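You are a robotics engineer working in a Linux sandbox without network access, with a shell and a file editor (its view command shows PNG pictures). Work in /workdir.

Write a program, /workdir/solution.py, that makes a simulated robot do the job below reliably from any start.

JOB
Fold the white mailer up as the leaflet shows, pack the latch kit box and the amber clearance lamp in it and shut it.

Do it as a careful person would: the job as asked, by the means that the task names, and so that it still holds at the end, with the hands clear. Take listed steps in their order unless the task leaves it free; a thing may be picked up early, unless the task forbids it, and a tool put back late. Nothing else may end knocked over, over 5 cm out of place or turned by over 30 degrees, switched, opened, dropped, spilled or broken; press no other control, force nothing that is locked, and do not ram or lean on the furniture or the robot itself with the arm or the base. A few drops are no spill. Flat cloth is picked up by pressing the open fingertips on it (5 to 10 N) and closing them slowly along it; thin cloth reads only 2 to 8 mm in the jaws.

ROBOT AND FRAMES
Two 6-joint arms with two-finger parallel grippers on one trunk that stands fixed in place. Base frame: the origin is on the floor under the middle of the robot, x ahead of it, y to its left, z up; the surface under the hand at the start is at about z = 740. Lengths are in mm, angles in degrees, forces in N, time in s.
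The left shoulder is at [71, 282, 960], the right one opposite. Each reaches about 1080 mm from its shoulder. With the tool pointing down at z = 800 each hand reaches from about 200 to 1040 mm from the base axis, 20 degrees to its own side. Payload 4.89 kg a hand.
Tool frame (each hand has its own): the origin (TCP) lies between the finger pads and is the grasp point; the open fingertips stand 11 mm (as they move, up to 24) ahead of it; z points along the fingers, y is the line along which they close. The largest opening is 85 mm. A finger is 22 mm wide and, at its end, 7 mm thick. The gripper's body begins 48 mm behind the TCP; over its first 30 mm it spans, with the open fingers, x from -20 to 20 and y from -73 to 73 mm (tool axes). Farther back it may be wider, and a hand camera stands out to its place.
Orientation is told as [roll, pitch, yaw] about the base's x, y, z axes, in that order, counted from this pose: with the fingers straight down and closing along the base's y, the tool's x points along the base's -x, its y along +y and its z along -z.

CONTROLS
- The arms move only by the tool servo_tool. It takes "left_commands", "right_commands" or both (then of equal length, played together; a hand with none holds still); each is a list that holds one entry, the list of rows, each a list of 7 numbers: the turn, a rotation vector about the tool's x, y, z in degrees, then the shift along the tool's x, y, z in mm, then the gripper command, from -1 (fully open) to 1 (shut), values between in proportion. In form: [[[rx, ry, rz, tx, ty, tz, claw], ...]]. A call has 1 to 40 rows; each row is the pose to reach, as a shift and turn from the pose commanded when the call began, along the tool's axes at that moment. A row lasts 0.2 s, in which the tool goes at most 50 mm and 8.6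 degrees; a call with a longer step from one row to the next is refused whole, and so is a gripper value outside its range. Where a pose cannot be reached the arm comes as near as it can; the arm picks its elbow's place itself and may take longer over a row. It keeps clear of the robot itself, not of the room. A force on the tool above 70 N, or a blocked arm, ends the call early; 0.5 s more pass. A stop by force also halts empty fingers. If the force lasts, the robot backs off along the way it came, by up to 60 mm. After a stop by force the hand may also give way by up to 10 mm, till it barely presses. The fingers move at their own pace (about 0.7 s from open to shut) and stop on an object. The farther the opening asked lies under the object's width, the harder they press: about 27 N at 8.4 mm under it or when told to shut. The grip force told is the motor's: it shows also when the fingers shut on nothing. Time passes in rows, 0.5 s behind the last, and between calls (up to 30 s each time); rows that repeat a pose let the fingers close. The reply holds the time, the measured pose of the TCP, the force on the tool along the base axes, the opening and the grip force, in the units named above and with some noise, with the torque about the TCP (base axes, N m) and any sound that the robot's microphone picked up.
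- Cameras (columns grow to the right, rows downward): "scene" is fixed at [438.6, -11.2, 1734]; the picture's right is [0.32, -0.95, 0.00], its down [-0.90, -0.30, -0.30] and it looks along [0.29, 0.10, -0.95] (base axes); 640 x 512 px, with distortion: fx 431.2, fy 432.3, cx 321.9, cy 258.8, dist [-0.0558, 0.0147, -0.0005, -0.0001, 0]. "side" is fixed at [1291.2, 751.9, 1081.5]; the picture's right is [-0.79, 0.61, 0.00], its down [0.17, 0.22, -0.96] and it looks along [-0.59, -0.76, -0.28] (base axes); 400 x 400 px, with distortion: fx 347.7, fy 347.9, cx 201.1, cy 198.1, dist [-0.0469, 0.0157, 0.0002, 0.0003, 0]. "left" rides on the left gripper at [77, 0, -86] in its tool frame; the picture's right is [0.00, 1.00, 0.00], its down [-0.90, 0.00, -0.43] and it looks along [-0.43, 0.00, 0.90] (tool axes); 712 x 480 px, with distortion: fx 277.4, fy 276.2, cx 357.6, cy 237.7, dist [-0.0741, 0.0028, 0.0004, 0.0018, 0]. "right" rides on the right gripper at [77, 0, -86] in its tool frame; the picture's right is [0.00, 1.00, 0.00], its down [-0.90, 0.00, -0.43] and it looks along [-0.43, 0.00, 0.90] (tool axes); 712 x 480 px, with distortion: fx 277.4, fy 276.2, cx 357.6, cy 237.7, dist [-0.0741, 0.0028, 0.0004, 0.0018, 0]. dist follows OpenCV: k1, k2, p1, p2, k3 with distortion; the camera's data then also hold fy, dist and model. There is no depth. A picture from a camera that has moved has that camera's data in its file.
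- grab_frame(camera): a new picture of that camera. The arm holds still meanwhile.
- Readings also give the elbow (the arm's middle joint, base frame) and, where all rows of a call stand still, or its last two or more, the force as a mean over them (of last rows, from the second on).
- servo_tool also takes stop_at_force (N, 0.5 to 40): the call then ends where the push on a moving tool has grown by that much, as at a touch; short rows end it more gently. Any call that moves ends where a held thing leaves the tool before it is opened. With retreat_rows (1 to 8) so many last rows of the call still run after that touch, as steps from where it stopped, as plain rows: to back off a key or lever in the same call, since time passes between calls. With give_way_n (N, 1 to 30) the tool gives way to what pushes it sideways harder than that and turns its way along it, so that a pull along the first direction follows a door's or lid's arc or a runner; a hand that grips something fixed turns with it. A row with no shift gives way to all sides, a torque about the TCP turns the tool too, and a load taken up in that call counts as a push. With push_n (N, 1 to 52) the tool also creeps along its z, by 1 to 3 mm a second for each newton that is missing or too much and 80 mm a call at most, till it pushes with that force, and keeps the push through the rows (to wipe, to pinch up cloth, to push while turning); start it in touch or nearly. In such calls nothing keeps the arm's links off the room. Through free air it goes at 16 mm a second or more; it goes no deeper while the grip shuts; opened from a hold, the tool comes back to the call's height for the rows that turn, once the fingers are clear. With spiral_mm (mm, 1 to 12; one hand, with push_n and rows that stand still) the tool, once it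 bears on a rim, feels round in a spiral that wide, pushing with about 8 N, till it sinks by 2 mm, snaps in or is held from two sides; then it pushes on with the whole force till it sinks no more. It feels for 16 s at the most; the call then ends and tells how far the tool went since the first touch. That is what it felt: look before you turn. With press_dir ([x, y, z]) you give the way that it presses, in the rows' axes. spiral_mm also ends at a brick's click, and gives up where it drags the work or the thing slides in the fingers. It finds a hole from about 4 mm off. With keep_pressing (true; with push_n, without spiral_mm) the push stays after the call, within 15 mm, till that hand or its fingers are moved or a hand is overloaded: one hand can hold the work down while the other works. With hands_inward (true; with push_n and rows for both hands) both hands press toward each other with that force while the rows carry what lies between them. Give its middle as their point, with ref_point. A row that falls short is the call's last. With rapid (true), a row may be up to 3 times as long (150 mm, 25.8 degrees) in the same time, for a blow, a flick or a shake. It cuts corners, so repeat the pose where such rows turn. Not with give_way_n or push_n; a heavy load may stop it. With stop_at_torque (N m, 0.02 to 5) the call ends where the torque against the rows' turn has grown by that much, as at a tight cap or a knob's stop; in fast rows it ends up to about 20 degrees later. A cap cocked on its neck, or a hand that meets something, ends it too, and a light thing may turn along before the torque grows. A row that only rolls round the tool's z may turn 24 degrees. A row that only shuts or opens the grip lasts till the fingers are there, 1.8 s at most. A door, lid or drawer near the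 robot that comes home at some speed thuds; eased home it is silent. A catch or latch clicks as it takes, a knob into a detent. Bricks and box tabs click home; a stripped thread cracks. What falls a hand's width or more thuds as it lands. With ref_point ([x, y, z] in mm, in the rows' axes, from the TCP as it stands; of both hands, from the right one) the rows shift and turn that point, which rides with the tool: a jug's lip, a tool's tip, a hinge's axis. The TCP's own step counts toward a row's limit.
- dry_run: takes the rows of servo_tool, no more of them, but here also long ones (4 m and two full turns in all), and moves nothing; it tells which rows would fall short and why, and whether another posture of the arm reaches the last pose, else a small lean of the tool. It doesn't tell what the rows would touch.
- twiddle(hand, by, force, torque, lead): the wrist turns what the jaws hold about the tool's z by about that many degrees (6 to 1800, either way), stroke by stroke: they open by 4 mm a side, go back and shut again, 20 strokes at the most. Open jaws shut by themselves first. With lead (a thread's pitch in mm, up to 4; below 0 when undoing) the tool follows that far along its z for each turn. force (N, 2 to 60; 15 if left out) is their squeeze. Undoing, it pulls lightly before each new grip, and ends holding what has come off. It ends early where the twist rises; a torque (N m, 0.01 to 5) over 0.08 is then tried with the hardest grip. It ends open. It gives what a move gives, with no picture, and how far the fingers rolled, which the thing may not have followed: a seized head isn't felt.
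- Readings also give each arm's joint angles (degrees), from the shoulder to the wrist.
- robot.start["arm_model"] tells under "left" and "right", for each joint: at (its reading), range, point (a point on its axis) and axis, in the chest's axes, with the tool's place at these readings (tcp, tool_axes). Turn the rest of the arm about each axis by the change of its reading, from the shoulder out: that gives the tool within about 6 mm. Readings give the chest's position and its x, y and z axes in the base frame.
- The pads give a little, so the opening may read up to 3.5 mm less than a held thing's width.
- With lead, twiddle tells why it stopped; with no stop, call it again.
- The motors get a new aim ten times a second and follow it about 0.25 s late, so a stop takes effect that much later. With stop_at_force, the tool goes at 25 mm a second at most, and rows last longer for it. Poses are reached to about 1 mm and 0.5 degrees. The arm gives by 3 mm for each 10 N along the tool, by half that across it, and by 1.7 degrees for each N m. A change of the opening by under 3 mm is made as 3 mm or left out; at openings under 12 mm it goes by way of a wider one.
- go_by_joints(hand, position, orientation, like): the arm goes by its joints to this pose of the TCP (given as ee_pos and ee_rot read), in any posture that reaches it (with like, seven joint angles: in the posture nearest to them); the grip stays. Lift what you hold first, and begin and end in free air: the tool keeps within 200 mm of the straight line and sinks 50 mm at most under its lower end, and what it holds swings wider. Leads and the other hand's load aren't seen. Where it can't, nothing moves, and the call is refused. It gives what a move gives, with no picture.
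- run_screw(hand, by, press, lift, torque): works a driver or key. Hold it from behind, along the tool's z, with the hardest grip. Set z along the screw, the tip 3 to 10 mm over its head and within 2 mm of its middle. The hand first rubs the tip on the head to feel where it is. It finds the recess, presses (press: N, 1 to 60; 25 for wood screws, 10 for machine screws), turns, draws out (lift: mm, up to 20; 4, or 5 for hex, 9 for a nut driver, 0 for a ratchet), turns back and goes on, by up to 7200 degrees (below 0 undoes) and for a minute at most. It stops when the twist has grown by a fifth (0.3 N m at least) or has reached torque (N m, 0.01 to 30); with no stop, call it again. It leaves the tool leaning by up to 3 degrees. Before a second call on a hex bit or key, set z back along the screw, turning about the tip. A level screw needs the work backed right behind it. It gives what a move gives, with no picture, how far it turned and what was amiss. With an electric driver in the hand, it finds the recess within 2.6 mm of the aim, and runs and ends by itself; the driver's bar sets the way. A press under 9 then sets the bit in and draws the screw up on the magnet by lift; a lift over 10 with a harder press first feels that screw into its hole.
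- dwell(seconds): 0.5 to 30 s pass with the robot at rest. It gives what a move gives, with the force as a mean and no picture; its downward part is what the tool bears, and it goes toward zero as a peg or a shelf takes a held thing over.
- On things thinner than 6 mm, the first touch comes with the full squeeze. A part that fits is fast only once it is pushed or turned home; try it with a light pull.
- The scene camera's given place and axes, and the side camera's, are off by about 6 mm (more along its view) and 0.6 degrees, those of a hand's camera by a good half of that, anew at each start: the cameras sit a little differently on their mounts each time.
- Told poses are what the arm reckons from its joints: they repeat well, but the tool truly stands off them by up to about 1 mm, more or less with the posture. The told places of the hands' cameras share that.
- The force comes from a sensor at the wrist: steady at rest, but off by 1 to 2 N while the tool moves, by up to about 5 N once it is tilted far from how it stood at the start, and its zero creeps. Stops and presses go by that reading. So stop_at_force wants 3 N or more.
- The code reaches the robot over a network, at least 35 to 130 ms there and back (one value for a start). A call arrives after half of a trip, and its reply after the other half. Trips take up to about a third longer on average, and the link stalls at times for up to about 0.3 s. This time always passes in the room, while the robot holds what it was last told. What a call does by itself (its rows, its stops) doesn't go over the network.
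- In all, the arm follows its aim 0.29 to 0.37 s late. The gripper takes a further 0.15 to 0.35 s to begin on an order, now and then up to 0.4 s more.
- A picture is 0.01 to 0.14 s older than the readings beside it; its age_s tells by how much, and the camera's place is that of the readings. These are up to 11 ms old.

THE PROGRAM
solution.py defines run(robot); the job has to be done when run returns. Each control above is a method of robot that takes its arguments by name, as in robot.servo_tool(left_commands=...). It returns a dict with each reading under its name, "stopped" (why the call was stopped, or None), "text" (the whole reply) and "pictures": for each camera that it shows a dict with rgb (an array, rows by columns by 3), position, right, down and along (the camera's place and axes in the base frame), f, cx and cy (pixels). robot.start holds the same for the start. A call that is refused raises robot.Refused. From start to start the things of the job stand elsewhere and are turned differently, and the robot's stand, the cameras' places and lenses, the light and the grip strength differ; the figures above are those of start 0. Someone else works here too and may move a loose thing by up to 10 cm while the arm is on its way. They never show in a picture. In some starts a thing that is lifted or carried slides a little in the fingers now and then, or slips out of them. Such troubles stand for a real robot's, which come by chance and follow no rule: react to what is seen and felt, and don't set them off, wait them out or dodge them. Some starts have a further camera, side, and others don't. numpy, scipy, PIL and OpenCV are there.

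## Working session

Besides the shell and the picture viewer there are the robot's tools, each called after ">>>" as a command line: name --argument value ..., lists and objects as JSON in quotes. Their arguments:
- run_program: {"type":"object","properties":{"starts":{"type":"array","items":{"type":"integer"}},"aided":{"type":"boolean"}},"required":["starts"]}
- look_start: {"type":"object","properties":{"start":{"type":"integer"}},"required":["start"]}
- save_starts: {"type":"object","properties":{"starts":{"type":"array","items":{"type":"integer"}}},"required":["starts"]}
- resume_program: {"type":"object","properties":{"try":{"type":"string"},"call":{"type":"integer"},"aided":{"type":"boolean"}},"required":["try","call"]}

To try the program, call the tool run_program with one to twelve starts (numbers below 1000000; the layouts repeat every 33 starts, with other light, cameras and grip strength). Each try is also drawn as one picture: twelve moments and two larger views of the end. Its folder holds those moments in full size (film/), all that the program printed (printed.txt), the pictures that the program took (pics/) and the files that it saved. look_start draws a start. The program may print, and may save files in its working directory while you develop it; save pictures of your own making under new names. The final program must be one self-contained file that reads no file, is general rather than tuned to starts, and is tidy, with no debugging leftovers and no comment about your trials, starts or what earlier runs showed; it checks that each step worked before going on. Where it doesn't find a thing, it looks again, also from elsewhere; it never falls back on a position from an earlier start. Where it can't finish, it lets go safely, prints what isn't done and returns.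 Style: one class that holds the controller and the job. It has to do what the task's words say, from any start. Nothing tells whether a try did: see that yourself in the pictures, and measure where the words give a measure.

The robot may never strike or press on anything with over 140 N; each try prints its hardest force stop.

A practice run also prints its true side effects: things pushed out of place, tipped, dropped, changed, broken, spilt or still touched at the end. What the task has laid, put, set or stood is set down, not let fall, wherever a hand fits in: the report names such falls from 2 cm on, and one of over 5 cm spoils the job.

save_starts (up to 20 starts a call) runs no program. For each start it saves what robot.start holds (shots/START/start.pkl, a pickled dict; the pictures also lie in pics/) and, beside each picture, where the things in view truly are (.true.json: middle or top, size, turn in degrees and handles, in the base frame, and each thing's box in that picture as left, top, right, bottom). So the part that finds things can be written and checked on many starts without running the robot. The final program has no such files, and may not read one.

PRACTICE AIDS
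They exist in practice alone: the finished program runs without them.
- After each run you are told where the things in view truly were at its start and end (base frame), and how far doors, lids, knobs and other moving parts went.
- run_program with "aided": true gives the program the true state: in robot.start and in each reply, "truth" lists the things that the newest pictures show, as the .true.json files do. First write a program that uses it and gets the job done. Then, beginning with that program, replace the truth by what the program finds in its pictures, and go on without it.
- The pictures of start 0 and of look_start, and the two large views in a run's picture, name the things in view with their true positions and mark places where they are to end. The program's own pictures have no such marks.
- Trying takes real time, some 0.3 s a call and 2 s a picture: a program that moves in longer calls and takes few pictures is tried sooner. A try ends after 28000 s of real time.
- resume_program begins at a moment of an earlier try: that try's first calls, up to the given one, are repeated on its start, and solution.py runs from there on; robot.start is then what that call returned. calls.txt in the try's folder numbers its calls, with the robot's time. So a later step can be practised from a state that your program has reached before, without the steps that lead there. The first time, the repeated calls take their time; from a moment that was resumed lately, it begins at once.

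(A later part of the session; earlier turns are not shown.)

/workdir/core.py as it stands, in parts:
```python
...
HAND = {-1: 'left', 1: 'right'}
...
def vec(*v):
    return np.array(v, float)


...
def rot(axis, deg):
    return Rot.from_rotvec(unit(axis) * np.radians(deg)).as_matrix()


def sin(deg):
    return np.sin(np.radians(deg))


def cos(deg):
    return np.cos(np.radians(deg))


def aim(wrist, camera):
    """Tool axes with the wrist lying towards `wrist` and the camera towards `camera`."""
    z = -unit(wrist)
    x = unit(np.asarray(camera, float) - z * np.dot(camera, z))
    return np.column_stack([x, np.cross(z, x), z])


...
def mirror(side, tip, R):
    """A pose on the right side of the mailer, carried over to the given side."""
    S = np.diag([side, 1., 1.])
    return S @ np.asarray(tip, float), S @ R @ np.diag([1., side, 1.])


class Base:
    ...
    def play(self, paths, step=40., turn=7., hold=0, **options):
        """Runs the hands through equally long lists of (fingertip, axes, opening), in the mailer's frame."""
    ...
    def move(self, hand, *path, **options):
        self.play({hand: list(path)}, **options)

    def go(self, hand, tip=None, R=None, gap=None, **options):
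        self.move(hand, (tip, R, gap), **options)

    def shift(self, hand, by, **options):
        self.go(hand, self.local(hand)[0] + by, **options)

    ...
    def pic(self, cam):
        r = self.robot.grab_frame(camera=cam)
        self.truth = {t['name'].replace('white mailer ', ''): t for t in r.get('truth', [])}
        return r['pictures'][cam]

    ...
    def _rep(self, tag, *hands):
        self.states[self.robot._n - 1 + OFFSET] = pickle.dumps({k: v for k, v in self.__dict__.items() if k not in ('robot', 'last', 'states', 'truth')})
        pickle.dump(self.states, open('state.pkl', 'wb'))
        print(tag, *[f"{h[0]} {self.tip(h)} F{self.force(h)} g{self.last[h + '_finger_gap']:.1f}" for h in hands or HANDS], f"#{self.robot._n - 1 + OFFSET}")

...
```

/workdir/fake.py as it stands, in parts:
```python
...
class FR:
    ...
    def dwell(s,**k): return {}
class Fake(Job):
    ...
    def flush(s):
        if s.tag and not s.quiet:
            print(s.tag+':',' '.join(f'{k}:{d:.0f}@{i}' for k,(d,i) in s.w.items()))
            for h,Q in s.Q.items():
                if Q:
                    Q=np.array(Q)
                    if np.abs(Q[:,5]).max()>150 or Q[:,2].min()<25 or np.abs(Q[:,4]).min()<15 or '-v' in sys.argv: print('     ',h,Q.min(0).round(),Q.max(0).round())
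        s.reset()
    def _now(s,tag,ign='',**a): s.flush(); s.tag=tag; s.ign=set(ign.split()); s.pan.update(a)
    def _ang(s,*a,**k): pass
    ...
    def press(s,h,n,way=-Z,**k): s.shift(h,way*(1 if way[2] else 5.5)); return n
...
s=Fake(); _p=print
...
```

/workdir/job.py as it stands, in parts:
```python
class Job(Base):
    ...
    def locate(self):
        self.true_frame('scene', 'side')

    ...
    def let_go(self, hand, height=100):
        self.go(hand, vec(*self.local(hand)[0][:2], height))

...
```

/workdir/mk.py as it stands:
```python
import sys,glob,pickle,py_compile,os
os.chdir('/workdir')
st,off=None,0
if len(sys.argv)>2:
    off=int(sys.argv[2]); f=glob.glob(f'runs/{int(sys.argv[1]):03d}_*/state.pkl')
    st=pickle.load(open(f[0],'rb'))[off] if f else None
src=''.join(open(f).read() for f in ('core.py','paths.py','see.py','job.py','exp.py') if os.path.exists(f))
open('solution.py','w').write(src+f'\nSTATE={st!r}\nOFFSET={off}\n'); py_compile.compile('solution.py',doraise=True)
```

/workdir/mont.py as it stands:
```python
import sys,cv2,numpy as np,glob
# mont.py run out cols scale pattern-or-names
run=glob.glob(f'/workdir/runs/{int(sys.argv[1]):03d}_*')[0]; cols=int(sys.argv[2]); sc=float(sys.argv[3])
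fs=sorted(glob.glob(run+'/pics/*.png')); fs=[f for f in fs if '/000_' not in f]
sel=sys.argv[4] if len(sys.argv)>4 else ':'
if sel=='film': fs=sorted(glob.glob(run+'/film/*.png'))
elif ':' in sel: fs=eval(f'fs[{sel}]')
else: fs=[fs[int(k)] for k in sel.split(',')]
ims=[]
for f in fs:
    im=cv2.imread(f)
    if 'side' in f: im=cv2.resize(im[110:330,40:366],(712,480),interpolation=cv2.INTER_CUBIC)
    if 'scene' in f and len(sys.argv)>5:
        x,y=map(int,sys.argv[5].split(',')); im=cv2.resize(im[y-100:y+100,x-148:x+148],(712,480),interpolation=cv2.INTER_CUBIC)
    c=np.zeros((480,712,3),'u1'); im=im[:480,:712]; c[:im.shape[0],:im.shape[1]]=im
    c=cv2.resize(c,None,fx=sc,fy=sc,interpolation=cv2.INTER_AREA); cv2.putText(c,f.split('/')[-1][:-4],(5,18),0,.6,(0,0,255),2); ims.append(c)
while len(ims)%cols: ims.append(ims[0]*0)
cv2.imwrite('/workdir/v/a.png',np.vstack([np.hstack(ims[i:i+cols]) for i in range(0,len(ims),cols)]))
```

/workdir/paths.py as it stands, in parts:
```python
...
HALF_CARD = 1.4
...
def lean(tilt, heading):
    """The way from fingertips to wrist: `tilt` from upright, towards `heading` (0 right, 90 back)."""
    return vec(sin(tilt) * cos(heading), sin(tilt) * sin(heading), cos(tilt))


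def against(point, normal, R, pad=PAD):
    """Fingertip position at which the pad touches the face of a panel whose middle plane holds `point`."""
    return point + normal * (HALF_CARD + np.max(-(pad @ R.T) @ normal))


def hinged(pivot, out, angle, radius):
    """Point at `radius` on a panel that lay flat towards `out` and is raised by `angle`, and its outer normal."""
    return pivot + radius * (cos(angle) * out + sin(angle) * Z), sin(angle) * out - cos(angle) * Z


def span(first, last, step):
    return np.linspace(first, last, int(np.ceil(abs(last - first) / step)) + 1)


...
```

View /workdir/v/a.png

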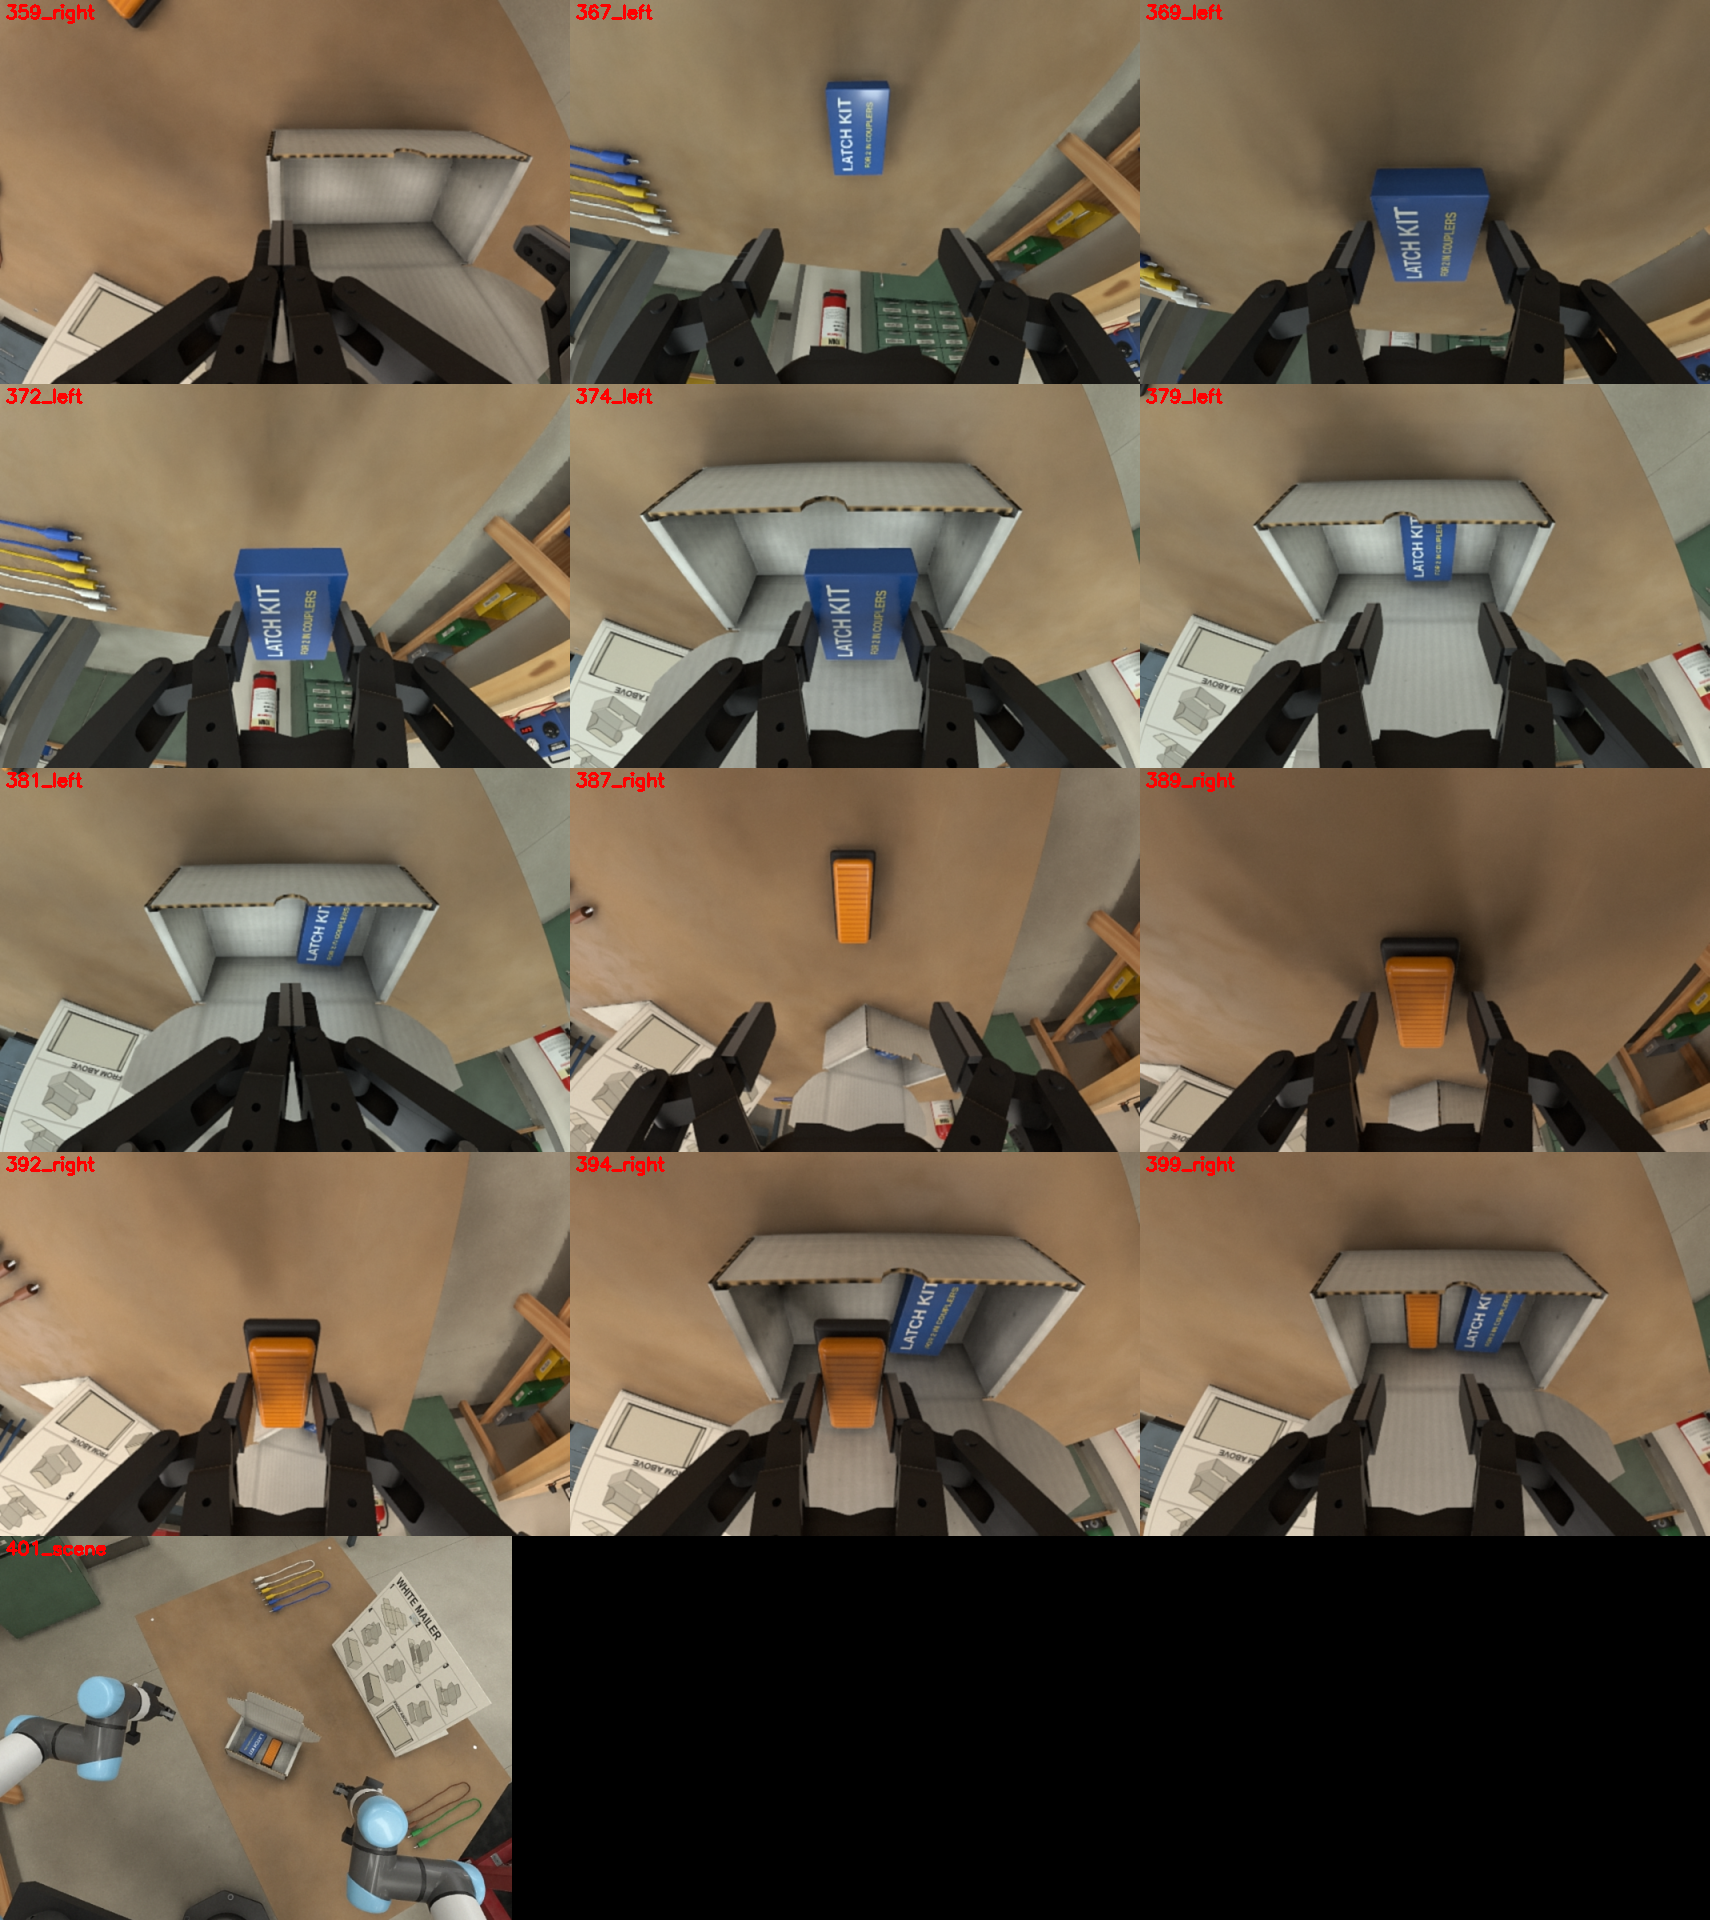

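```bash
cd /workdir && cat >> paths.py <<'EOF'


def wing_pose(angle):
    """The right wing of the upright lid, turned in by `angle`."""
    R = rot(X, np.interp(angle, (30, 150), (0, 24))) @ aim(lean(20, 0), -Y)
    point = vec(82, 57.5, 114) + 44 * (cos(angle) * X - sin(angle) * Y)
    return against(point, sin(angle) * X + cos(angle) * Y, R), R


def fold_line(lid):
    """A point of the tuck flap's crease, with the lid turned forward from upright by `lid`."""
    return hinged(vec(0, 54, 64.4), Y, 90 + lid, 104.5)[0]


def flap_grip_pose(lid, flap):
    """The fingers on both faces of the tuck flap."""
    out = hinged(0, Y, 90 + lid + flap, 1.)[0]
    return fold_line(lid) + 35 * X + 26 * out, aim(out, X)
EOF
cat >> job.py <<'EOF'

    def hold_ridge(self, side):
        """Two spread fingertips on the outer edge of a finished side wall."""
        hand, (tip, R) = HAND[side], mirror(side, vec(98, -12, 66), aim(lean(30, 0), X))
        self.move(hand, (tip + vec(60 * side, -20, 50), R, 50), (tip + 15 * Z,), (tip + Z,))
        return self.press(hand, 25, first=3.)

    def fold_wing(self, side, most=168):
        hand = HAND[side]
        self._now('wing', 'lr'[side > 0] + 'wing')
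        path = [mirror(side, *wing_pose(a)) for a in span(-15, most, 10)]
        tip, R = path[0]
        self.move(hand, (vec(200 * side, -20, 125), R, 0), (vec(200 * side, tip[1] + 10, 120),), (tip + 10 * Y,))
        for part in (path[:7], path[7:13], path[13:]):
            self.move(hand, *part, hold=2)
            self._rep('wing')
            self._ang('scene', 'side')
        self.robot.dwell(seconds=8)
        self.move(hand, *path[:8:-1])
        self._now('wing out', '', **{'lr'[side > 0] + 'wing': 92})
        self.move(hand, (vec(200 * side, -20, 125),))
        self._ang('scene', 'side')
EOF
cat > box.txt <<'EOF'
s.pan.update(front=90,back=90,lfe=90,rfe=90,lbe=90,rbe=90,lout=90,rout=90,ltop=94,rtop=94,lin=86,rin=86,lid=-4)
s.quiet=True; s.play({HAND[k]:[(vec(270*k,-40,140),aim(lean(20,-90),-Y),0)] for k in (-1,1)}); s.flush(); s.quiet=False
EOF
python3 fake.py "$(cat box.txt)
s._now('hold','ltop lout lin lfe lbe'); s.hold_ridge(-1); s.fold_wing(1); s._now('sw','ltop lout rtop rout'); s.let_go('left'); s.go('left',vec(-200,-20,125)); s.hold_ridge(1); s.fold_wing(-1)
s._now('flap','flap'); s.move('left',(vec(-150,-20,260),aim(Z,-X)),(vec(-35,61,260),None,30))
for f in range(0,100,10): s._now(f'flap {f}','flap',lid=-4-f/8,flap=f); s.go('left',*mirror(-1,*flap_grip_pose(-4-f/8,f)),0)
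" 700 40 -96 -v
```

```text
hold: l.link-lwing:4@2.0
      left [  -7.   20.   93.  121.   60. -102.] [  1.  38. 113. 152.  83. -16.]
wing: 
      right [  2.  18.  74. 122.  70.   9.] [ 19.  43. 113. 163.  90.  23.]
wing out: 
      right [  4.  24.  99. 142.  72.  11.] [  9.  30. 107. 143.  73.  16.]
sw: r.pad-rwing:6@3.14 r.pad-rfe:7@4.0 r.pad-rin:7@4.0
      left [  -8.   31.   92.  116.   60. -106.] [  1.  35.  93. 124.  61. -95.]
      right [  4.  24.  97. 138.  61. -78.] [  9.  37. 108. 145.  71.   4.]
wing: 
      left [ -7.  29.  67. 109.  61. -98.] [ 10.  46. 100. 159.  72.   4.]
wing out: 
      left [ -5.  27.  95. 131.  69. -11.] [  1.  31. 100. 132.  69.  -5.]
flap: 
      left [ -4.  25.  50.  92.  70. -88.] [ 17.  42.  98. 127.  90. -18.]
flap 0: 
      left [ 16.  44.  50.  92.  89. -80.] [ 17.  46.  51.  93.  90. -79.]
flap 10: 
      left [ 17.  40.  58. 101.  90. -79.] [ 17.  43.  64. 108.  91. -79.]
flap 20: 
      left [ 17.  36.  69. 116.  92. -79.] [ 18.  38.  74. 123.  93. -79.]
flap 30: 
      left [ 18.  33.  79. 131.  94. -79.] [ 18.  34.  83. 138.  95. -79.]
flap 40: 
      left [ 19.  32.  87. 146.  96. -79.] [ 19.  33.  91. 153.  97. -79.]
flap 50: 
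      left [ 19.  32.  94. 161.  98. -79.] [ 20.  33.  97. 168.  99. -79.]
flap 60: 
      left [ 20.  34.  99. 176. 100. -80.] [ 20.  35. 101. 184. 101. -80.]
flap 70: 
      left [ 21.  37. 102. 191. 102. -82.] [ 21.  39. 103. 199. 103. -81.]
flap 80: 
      left [ 21.  41. 104. 206. 103. -84.] [ 22.  44. 104. 213. 104. -83.]
flap 90: 
      left [ 22.  47. 103. 220. 105. -86.] [ 22.  50. 104. 227. 105. -85.]
seconds 55.6
```

```bash
cd /workdir && python3 fake.py "$(cat box.txt)
s.quiet=True;s.pan.update(lwing=92,rwing=92); s.hold_ridge(1)
s._now('flap','flap'); s.move('left',(vec(-150,-20,260),aim(Z,-X)),(vec(-35,61,260),None,30)); s.quiet=False
for f in range(0,131,10): s._now(f'flap {f}','flap rtop rout rin rfe rbe',lid=-4-f/8,flap=f); s.go('left',*mirror(-1,*flap_grip_pose(-4-f/8,f)),0)
" 700 40 -96 | tail -6
cat > exp.py <<'EOF'


def run(robot):
    s = Job(robot)
    s.locate()
    s.hold_ridge(-1); s._rep('held'); s.locate()
    s.fold_wing(1)
    s.let_go('left'); s.go('left', vec(-200, -20, 125))
    s._rep('one')
    s.locate()
    s.hold_ridge(1); s.locate()
    s.fold_wing(-1)
    s.pic('left'); s.pic('right')
    s._rep('end')
EOF
python3 mk.py 36 345
```

```text
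flap 90: 
flap 100: l.armlow:6@1.1
flap 110: l.armlow:-40@1.1
flap 120: l.armlow:-83@1.1
flap 130: l.armlow:-120@1.1 l.body-front:5@1.1
seconds 24.400000000000002
```

>>> resume_program --try "036_start0" --call 345 --aided true

```text
start 0: the program ran to its end; ended at 646 s after 60 calls; force stops 0; side effects: ml box right side is still touched; ml box right roll is still touched; picture: runs/037_start0/film.png
truly, at the start (base frame, mm): white mailer middle [728.0, 112.0, 741.0], turned -115.0 degrees; latch kit box middle [972.0, 298.0, 749.0], turned -121.0 degrees; white mailer inside top [732.0, 110.0, 743.0], turned -115.0 degrees; amber clearance lamp middle [506.0, -120.0, 749.0], turned -150.0 degrees; white mailer right inner wall middle [645.0, -63.0, 741.0], turned to 0.0 degrees (shut 90.0, open 0.0); white mailer left front ear middle [701.0, 251.0, 741.0], turned to -0.0 degrees (shut 90.0, open 0.0); white mailer right wall top middle [660.0, -32.0, 741.0], turned to 0.0 degrees (shut 90.0, open 0.0); white mailer right outer wall middle [675.0, -1.0, 741.0], turned to -0.0 degrees (shut 90.0, open 0.0); white mailer right front ear middle [604.0, 45.0, 741.0], turned to -0.0 degrees (shut 90.0, open 0.0); white mailer left wall top middle [797.0, 257.0, 741.0], turned to 0.0 degrees (shut 90.0, open 0.0); white mailer left inner wall middle [812.0, 287.0, 741.0], turned to 0.0 degrees (shut 90.0, open 0.0); white mailer left outer wall middle [782.0, 225.0, 741.0], turned to -0.0 degrees (shut 90.0, open 0.0); white mailer front wall middle [651.0, 149.0, 741.0], turned to 0.0 degrees (shut 90.0, open 0.0); white mailer right back ear middle [756.0, -27.0, 741.0], turned to 0.0 degrees (shut 90.0, open 0.0); brown bullet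 plug middle [656.0, -372.0, 746.0], turned 45.0 degrees; brown bullet plug middle [634.0, -395.0, 746.0], turned 45.0 degrees
truly, at the end (base frame, mm): white mailer middle [708.0, 67.0, 741.0], turned -97.0 degrees; latch kit box middle [719.0, 103.0, 752.0], turned 167.0 degrees; white mailer inside top [712.0, 67.0, 743.0], turned -97.0 degrees; amber clearance lamp middle [709.0, 42.0, 752.0], turned 173.0 degrees; white mailer right wall top middle [698.0, -22.0, 804.0], turned to 93.7 degrees (shut 90.0, open 0.0); white mailer right outer wall middle [697.0, -25.0, 773.0], turned to 90.4 degrees (shut 90.0, open 0.0); white mailer right inner wall middle [698.0, -18.0, 773.0], turned to 85.6 degrees (shut 90.0, open 0.0); white mailer right lid wing middle [736.0, -15.0, 859.0], turned to 99.8 degrees (shut 90.0, open 0.0); white mailer front wall middle [654.0, 74.0, 773.0], turned to 89.5 degrees (shut 90.0, open 0.0); white mailer back wall middle [762.0, 61.0, 773.0], turned to 89.3 degrees (shut 90.0, open 0.0); white mailer lid middle [767.0, 60.0, 857.0], turned to -4.6 degrees (shut 90.0, open 0.0); white mailer left lid wing middle [754.0, 140.0, 859.0], turned to 99.6 degrees (shut 90.0, open 0.0); white mailer left wall top middle [719.0, 157.0, 804.0], turned to 93.5 degrees (shut 90.0, open 0.0); white mailer left outer wall middle [719.0, 160.0, 773.0], turned to 89.6 degrees (shut 90.0, open 0.0); white mailer left front ear middle [689.0, 160.0, 772.0], turned to 89.5 degrees (shut 90.0, open 0.0); white mailer left inner wall middle [718.0, 153.0, 773.0], turned to 85.8 degrees (shut 90.0, open 0.0)
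truly, parts that move: white mailer right inner wall turns from 90 (shut) to 0 (open) degrees: 0 at the start, 0 to 85.6 on the way, 85.6 at the end; white mailer left front ear turns from 90 (shut) to 0 (open) degrees: -0 at the start, -0 to 89.5 on the way, 89.5 at the end; white mailer right wall top turns from 90 (shut) to 0 (open) degrees: 0 at the start, 0 to 93.8 on the way, 93.7 at the end; white mailer right outer wall turns from 90 (shut) to 0 (open) degrees: -0 at the start, -0 to 90.4 on the way, 90.4 at the end; white mailer right front ear turns from 90 (shut) to 0 (open) degrees: -0 at the start, -0 to -0 on the way, -0 at the end; white mailer left wall top turns from 90 (shut) to 0 (open) degrees: 0 at the start, 0 to 95 on the way, 93.5 at the end; white mailer left inner wall turns from 90 (shut) to 0 (open) degrees: 0 at the start, 0 to 85.8 on the way, 85.8 at the end; white mailer left outer wall turns from 90 (shut) to 0 (open) degrees: -0 at the start, -0 to 90.4 on the way, 89.6 at the end
   frame [712.7  67. ] -96.4 3
held l [-98.5 -11.7  61.3] F[-0.2 -1.8 20.5] g52.7 r [270.6 -40.9 141.1] F[ 0.8 -0.6  1.8] g42.8 #356
   frame [712.6  67. ] -96.4 5
wing l [-98.5 -12.   60.7] F[-0.8 -3.3 19.9] g52.7 r [125.7  39.  115.5] F[3.9 1.4 2.5] g0.0 #360
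    Bwall=91 Fwall=89 LIwall=86 LLwing=-3 LOwall=90 LWtop=94 RIwall=86 RLwing=26 ROwall=90 RWtop=94 (array([ 1.3, -2.5,  2. ]), -98.0, 0)
wing l [-98.8 -12.1  60.1] F[-1.7 -3.3 19.2] g52.7 r [ 87.   11.2 115.2] F[2.9 0.2 2.2] g0.0 #363
    Bwall=91 Fwall=89 LIwall=86 LLwing=-2 LOwall=90 LWtop=94 RIwall=86 RLwing=101 ROwall=90 RWtop=94 (array([ 1.3, -2.5,  2. ]), -99.0, 0)
wing l [-98.8 -11.9  59.8] F[-1.2 -2.9 18.8] g52.7 r [ 41.6  36.7 114.9] F[ 2.  -1.6  2. ] g0.0 #366
    Bwall=89 Fwall=89 LIwall=86 LLwing=-2 LOwall=90 LWtop=94 lid=-7 RIwall=86 RLwing=168 ROwall=90 RWtop=94 (array([ 1.3, -2.5,  1. ]), -99.0, 0)
    Bwall=89 Fwall=90 LIwall=86 LLwing=-2 LOwall=90 LWtop=94 lid=-6 RIwall=86 RLwing=100 ROwall=90 RWtop=94 (array([ 1.3, -2.5,  1. ]), -98.0, 0)
!! stopped in row 2 (left hand): the held thing left the tool; the commanded pose is now the measured one []
one l [-199.6  -20.4  125.7] F[ 0.5 -0.2 -2.4] g50.3 r [199.8 -20.5 126. ] F[ 1.2 -0.2  1.4] g0.0 #376
   frame [710.4  65.4] -98.2 5
   frame [710.4  65.6] -98.2 5
wing l [-125.5   39.   114.8] F[-2.4  1.5 -1.7] g0.0 r [ 98.2 -12.3  60.7] F[ 2.9 -2.7 21.3] g51.7 #390
    Bwall=91 Fwall=90 LIwall=86 LLwing=26 LOwall=90 LWtop=94 lid=2 RIwall=86 RLwing=100 ROwall=90 RWtop=94 (array([-1.2, -1.6,  2. ]), -97.0, 0)
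wing l [-85.9  11.  114.8] F[-2.5 -0.5 -1.5] g0.0 r [ 98.3 -12.4  60.5] F[ 2.6 -3.  20.5] g51.7 #393
    Bwall=91 Fwall=90 LIwall=86 LLwing=103 LOwall=90 LWtop=94 lid=2 RIwall=86 RLwing=100 ROwall=90 RWtop=94 (array([-1. , -2.6,  2. ]), -97.0, 0)
wing l [-41.   36.1 114.9] F[-1.2 -2.7 -2.5] g0.0 r [ 98.4 -12.4  60.3] F[ 2.6 -2.7 20.2] g51.7 #396
    Bwall=89 Fwall=90 LIwall=86 LLwing=167 LOwall=90 LWtop=94 lid=-6 RIwall=86 RLwing=100 ROwall=90 RWtop=94 (array([-1. , -2.6,  1. ]), -97.0, 0)
    Bwall=89 Fwall=90 LIwall=86 LLwing=100 LOwall=90 LWtop=94 lid=-5 RIwall=86 RLwing=100 ROwall=90 RWtop=94 (array([-1. , -2.6,  1. ]), -97.0, 0)
end l [-199.1  -19.6  125.3] F[-0.1 -0.6 -1.5] g0.0 r [ 98.3 -12.2  60.2] F[ 3.5 -2.5 20.2] g51.7 #405
```

```bash
cd /workdir && cat >> paths.py <<'EOF'


def tuck_pose(lid, flap, radius, gap=None):
    """One fingertip on the tuck flap and, unless an opening is given, the other on the lid."""
    point, normal = hinged(fold_line(lid), Y, 90 + lid + flap, radius)
    _, front, height = point + normal * HALF_CARD
    gap = gap or 54 - ((height - 64.4) * sin(lid) - HALF_CARD) / cos(lid) - front
    return vec(15, front + gap / 2, height), aim(Z, X), gap
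EOF
cat >> job.py <<'EOF'

    def fold_flap(self, side):
        hand = HAND[side]
        self._now('flap', 'flap')
        path = [mirror(side, *flap_grip_pose(-4 - flap / 8, flap)) for flap in span(0, 88, 8)]
        tip, R = path[0]
        self.move(hand, (vec(170 * side, -20, 255), R), (tip + 60 * Z, R, 44), (tip,))
        self.go(hand, gap=0, hold=4)
        self._rep('pinched')
        self.move(hand, *path, hold=2)
        self._rep('twisted')
        self._ang('scene', 'side')
        self.robot.dwell(seconds=8)
        self.move(hand, *path[:6:-1])
        self.go(hand, gap=30, hold=3)
        self.shift(hand, -50 * path[7][1][:, 2])
        self._ang('scene', 'side')
        self._rep('free')

    def shut(self, side):
        hand = HAND[side]
        self._now('shut', 'flap lid')
        pose = lambda *k: mirror(side, *tuck_pose(*k)[:2]) + (tuck_pose(*k)[2],)
        self.move(hand, (pose(-8, 35, 44, 70)[0] + 25 * Z, *pose(-8, 35, 44, 70)[1:]))
        self.move(hand, *[pose(-8, a, 40, 70) for a in span(35, 112, 10)], hold=2)
        self._rep('down')
        self._ang('scene', 'side')
        self.move(hand, pose(-6, 112, 36), hold=2)
        for part in (span(-6, 20, 5), span(20, 48, 5), span(48, 56, 3), span(56, 63, 3)):
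            self.move(hand, *[pose(a, 112, np.interp(a, (45, 63), (36, 30))) for a in part], hold=2)
            self._rep(f'lid {part[-1]}')
            self._ang('scene', 'side')
        tip, R, gap = pose(63, 112, 30)
        self.move(hand, (vec(tip[0], -25 - gap / 2, 80),), step=10, hold=2)
        self._rep('slid')
        self._ang('scene', 'side')
        self.move(hand, (vec(tip[0], -38 - gap / 2, 70),), step=5, hold=2)
        self._rep('low')
        self.press(hand, 18)
        self._rep('pressed')
        self._ang('scene', 'side')
        self.let_go(hand, 130)
        self._ang('scene', 'side')
EOF
python3 fake.py "$(cat box.txt)
s.quiet=True;s.pan.update(lwing=92,rwing=92); s.hold_ridge(1);s.flush(); s.quiet=False; s.fold_flap(-1); s.shut(-1)
" 700 40 -96 -v
cat > exp.py <<'EOF'


def run(robot):
    s = Job(robot)
    s.locate()
    s.fold_flap(-1)
    s.locate()
    s.shut(-1)
    s.let_go('right', 130)
    s.play({HAND[k]: [(vec(270 * k, -40, 140),)] for k in (-1, 1)})
    robot.dwell(seconds=10)
    s._ang('scene', 'side')
    s._rep('end')
EOF
python3 mk.py 37 405
```

```text
flap: l.pad-lid:5@3.11
      left [ -4.  19.  43.  85.  84. -89.] [ 22.  49. 110. 224. 105. -16.]
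shut: 
      left [ 18.  27.  45.  92.  90. -79.] [ 21.  48.  98. 163.  99. -75.]
seconds 39.800000000000004
```

>>> resume_program --try "037_start0" --call 405 --aided true

```text
start 0: the program ran to its end; ended at 726 s after 56 calls; force stops 0; side effects: none; picture: runs/038_start0/film.png
truly, at the start (base frame, mm): white mailer middle [728.0, 112.0, 741.0], turned -115.0 degrees; latch kit box middle [972.0, 298.0, 749.0], turned -121.0 degrees; white mailer inside top [732.0, 110.0, 743.0], turned -115.0 degrees; amber clearance lamp middle [506.0, -120.0, 749.0], turned -150.0 degrees; white mailer right inner wall middle [645.0, -63.0, 741.0], turned to 0.0 degrees (shut 90.0, open 0.0); white mailer left front ear middle [701.0, 251.0, 741.0], turned to -0.0 degrees (shut 90.0, open 0.0); white mailer right wall top middle [660.0, -32.0, 741.0], turned to 0.0 degrees (shut 90.0, open 0.0); white mailer right outer wall middle [675.0, -1.0, 741.0], turned to -0.0 degrees (shut 90.0, open 0.0); white mailer right front ear middle [604.0, 45.0, 741.0], turned to -0.0 degrees (shut 90.0, open 0.0); white mailer left wall top middle [797.0, 257.0, 741.0], turned to 0.0 degrees (shut 90.0, open 0.0); white mailer left inner wall middle [812.0, 287.0, 741.0], turned to 0.0 degrees (shut 90.0, open 0.0); white mailer left outer wall middle [782.0, 225.0, 741.0], turned to -0.0 degrees (shut 90.0, open 0.0); white mailer front wall middle [651.0, 149.0, 741.0], turned to 0.0 degrees (shut 90.0, open 0.0); white mailer right back ear middle [756.0, -27.0, 741.0], turned to 0.0 degrees (shut 90.0, open 0.0); brown bullet plug middle [656.0, -372.0, 746.0], turned 45.0 degrees; brown bullet plug middle [634.0, -395.0, 746.0], turned 45.0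 degrees
truly, at the end (base frame, mm): white mailer middle [693.0, 78.0, 741.0], turned -92.0 degrees; latch kit box middle [701.0, 115.0, 752.0], turned 171.0 degrees; amber clearance lamp middle [696.0, 52.0, 752.0], turned 177.0 degrees; white mailer left wall top middle [697.0, 168.0, 804.0], turned to 93.3 degrees (shut 90.0, open 0.0); white mailer left outer wall middle [697.0, 171.0, 773.0], turned to 89.6 degrees (shut 90.0, open 0.0); white mailer left inner wall middle [697.0, 164.0, 773.0], turned to 86.0 degrees (shut 90.0, open 0.0); white mailer left lid wing middle [698.0, 156.0, 779.0], turned to 99.3 degrees (shut 90.0, open 0.0); white mailer right wall top middle [689.0, -12.0, 804.0], turned to 93.3 degrees (shut 90.0, open 0.0); brown bullet plug middle [656.0, -372.0, 746.0], turned 45.0 degrees; white mailer right outer wall middle [689.0, -16.0, 773.0], turned to 89.6 degrees (shut 90.0, open 0.0); white mailer right inner wall middle [690.0, -8.0, 773.0], turned to 86.1 degrees (shut 90.0, open 0.0); white mailer right lid wing middle [691.0, 0.0, 779.0], turned to 99.6 degrees (shut 90.0, open 0.0); brown bullet plug middle [634.0, -395.0, 746.0], turned 45.0 degrees; white mailer right back ear middle [719.0, -13.0, 771.0], turned to 89.5 degrees (shut 90.0, open 0.0); green bullet plug middle [617.0, -411.0, 746.0], turned 45.0 degrees; green bullet plug middle [595.0, -434.0, 746.0], turned 45.0 degrees
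truly, parts that move: white mailer right inner wall turns from 90 (shut) to 0 (open) degrees: 0 at the start, 0 to 86.1 on the way, 86.1 at the end; white mailer left front ear turns from 90 (shut) to 0 (open) degrees: -0 at the start, -0 to 89.5 on the way, 89.5 at the end; white mailer right wall top turns from 90 (shut) to 0 (open) degrees: 0 at the start, 0 to 93.8 on the way, 93.3 at the end; white mailer right outer wall turns from 90 (shut) to 0 (open) degrees: -0 at the start, -0 to 90.4 on the way, 89.6 at the end; white mailer right front ear turns from 90 (shut) to 0 (open) degrees: -0 at the start, -0 to -0 on the way, -0 at the end; white mailer left wall top turns from 90 (shut) to 0 (open) degrees: 0 at the start, 0 to 93.7 on the way, 93.3 at the end; white mailer left inner wall turns from 90 (shut) to 0 (open) degrees: 0 at the start, 0 to 86 on the way, 86 at the end; white mailer left outer wall turns from 90 (shut) to 0 (open) degrees: -0 at the start, -0 to 90.4 on the way, 89.6 at the end
g51.7 #418
   frame [710.4  67.6] -97.8 4
down l [-15.   64.2 162.4] F[-0.1 -1.5  5.4] g70.7 r [100.6 -12.   59.5] F[ 2.6 -0.7 18. ] g51.7 #422
    Bwall=90 Fwall=90 LBear=90 LLwing=100 LWtop=94 RBear=90 RIwall=86 RLwing=100 ROwall=90 RWtop=94 Tflap=105 (array([-0.3, -0.5,  1. ]), -98.0, 0)
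lid 20.0 l [-14.4  10.2 141.3] F[ 0.6 -1.2  3.9] g36.4 r [100.8 -11.9  59.4] F[ 3.1 -0.9 18.3] g51.7 #426
    Bwall=91 Fwall=90 LIwall=86 LLwing=100 LWtop=93 lid=17 RBear=90 RIwall=86 RLwing=100 ROwall=90 RWtop=94 Tflap=111 (array([-0.4,  0.5,  1. ]), -98.0, 0)
lid 48.0 l [-14.5 -10.6 105.1] F[-1.3 -1.3  6.4] g53.7 r [100.9 -12.   59.3] F[ 3.9 -0.5 17.7] g51.7 #429
    Bwall=91 Fwall=90 LIwall=86 LLwing=100 LWtop=93 lid=41 RBear=90 RIwall=86 RLwing=100 ROwall=90 RWtop=94 Tflap=110 (array([-0.4,  0.5,  1. ]), -98.0, 0)
lid 56.0 l [-14.8 -11.6  94.7] F[-1.4 -2.9  8. ] g59.5 r [100.9 -12.   59.2] F[ 3.7 -0.5 17.7] g51.3 #432
    Bwall=91 Fwall=90 LIwall=86 LLwing=100 LWtop=93 lid=48 RBear=90 RIwall=86 RLwing=100 ROwall=90 RWtop=94 Tflap=111 (array([-0.4,  0.5,  1. ]), -98.0, 0)
lid 63.0 l [-14.7  -9.4  85.2] F[-0.  -1.1  7.1] g68.7 r [100.9 -11.9  59.3] F[ 3.4 -0.4 17.7] g51.7 #435
    Bwall=91 Fwall=90 LIwall=86 LLwing=100 LWtop=93 lid=54 RBear=90 RIwall=86 RLwing=100 ROwall=90 RWtop=94 Tflap=112 (array([-0.4,  0.5,  1. ]), -98.0, 0)
!! stopped in row 4 (left hand): the held thing left the tool; the commanded pose is now the measured one []
slid l [-15.5 -57.5  80.2] F[-0.6 -0.8  1.9] g65.3 r [100.4 -12.4  49.6] F[2.6 0.4 2.3] g50.0 #439
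    Fwall=89 LFear=90 LIwall=86 LLwing=99 LWtop=93 lid=76 RBear=90 RIwall=86 RLwing=100 ROwall=90 RWtop=93 Tflap=101 (array([ -7.6, -13.6,   1. ]), -91.0, 0)
low l [-15.1 -69.7  70.2] F[-0.4  0.9  2.2] g66.0 r [ 99.9 -12.6  49.5] F[ 1.2 -0.3  2.3] g49.6 #442
pressed l [-15.  -66.9  59.7] F[ 0.1  3.4 13.7] g68.3 r [ 99.9 -12.8  49.7] F[ 1.5 -0.4  2.3] g49.6 #451
    Fwall=89 LFear=90 LIwall=86 LLwing=99 LOwall=90 LWtop=93 lid=91 RBear=90 RIwall=86 RLwing=100 ROwall=90 RWtop=93 Tflap=88 (array([ -7.9, -18.6,   1. ]), -92.0, 0)
    Bwall=91 Fwall=89 LFear=90 LIwall=86 LLwing=99 LWtop=93 lid=91 RBear=90 RIwall=86 RLwing=100 ROwall=90 RWtop=93 Tflap=88 (array([ -7.9, -18.6,   1. ]), -92.0, 0)
    LBear=90 LFear=90 LIwall=86 LLwing=99 LOwall=90 LWtop=93 RBear=90 RIwall=86 RLwing=100 ROwall=90 RWtop=93 (array([ -7.9, -18.6,   1. ]), -92.0, 0)
end l [-270.2  -39.1  139.4] F[-0.2 -1.3 -0.8] g65.3 r [269.8 -40.  139.8] F[ 1.3 -0.7  2.6] g49.6 #461
```

```bash
cd /workdir && head -12 runs/038_start0/printed.txt | cut -c1-250; python3 - <<'EOF'
import glob,subprocess
fs=[f for f in sorted(glob.glob('runs/038_start0/pics/*.png')) if '/000_' not in f]
idx=[str(i) for i,f in enumerate(fs) if 'side' in f][1:]
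idx=idx[:2]+idx[3:]+[str(len(fs)-2)]
subprocess.run(['python3','mont.py','38','4','0.6',','.join(idx),'330,270'])
EOF
```

```text
   frame [708.2  67.2] -96.7 5
pinched l [-35.   63.1 194.4] F[-1.  -0.2  0.5] g2.7 r [ 99.6 -12.1  60. ] F[ 3.  -2.4 19.9] g51.7 #409
twisted l [-35.   55.8 174.9] F[-2.7 -3.8 -3.3] g3.1 r [ 99.5 -11.6  59.7] F[ 2.2 -0.6 18.6] g51.7 #410
    Bwall=87 Fwall=90 LBear=90 LLwing=100 LWtop=94 lid=-9 RBear=90 RIwall=86 RLwing=100 ROwall=90 RWtop=94 Tflap=84 (array([-0. ,  1.8,  1. ]), -98.0, 0)
    Bwall=89 Fwall=90 LIwall=86 LLwing=100 LWtop=94 lid=-4 RBear=90 RIwall=86 RLwing=100 ROwall=90 RWtop=94 Tflap=49 (array([-1. ,  1.7,  1. ]), -98.0, 0)
free l [-34.8  20.1 221.4] F[-2.  -1.9 -3.4] g29.9 r [ 99.7 -11.6  59.6] F[ 3.  -0.8 19. ] g51.7 #418
   frame [710.4  67.6] -97.8 4
down l [-15.   64.2 162.4] F[-0.1 -1.5  5.4] g70.7 r [100.6 -12.   59.5] F[ 2.6 -0.7 18. ] g51.7 #422
    Bwall=90 Fwall=90 LBear=90 LLwing=100 LWtop=94 RBear=90 RIwall=86 RLwing=100 ROwall=90 RWtop=94 Tflap=105 (array([-0.3, -0.5,  1. ]), -98.0, 0)
lid 20.0 l [-14.4  10.2 141.3] F[ 0.6 -1.2  3.9] g36.4 r [100.8 -11.9  59.4] F[ 3.1 -0.9 18.3] g51.7 #426
    Bwall=91 Fwall=90 LIwall=86 LLwing=100 LWtop=93 lid=17 RBear=90 RIwall=86 RLwing=100 ROwall=90 RWtop=94 Tflap=111 (array([-0.4,  0.5,  1. ]), -98.0, 0)
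lid 48.0 l [-14.5 -10.6 105.1] F[-1.3 -1.3  6.4] g53.7 r [100.9 -12.   59.3] F[ 3.9 -0.5 17.7] g51.7 #429
```

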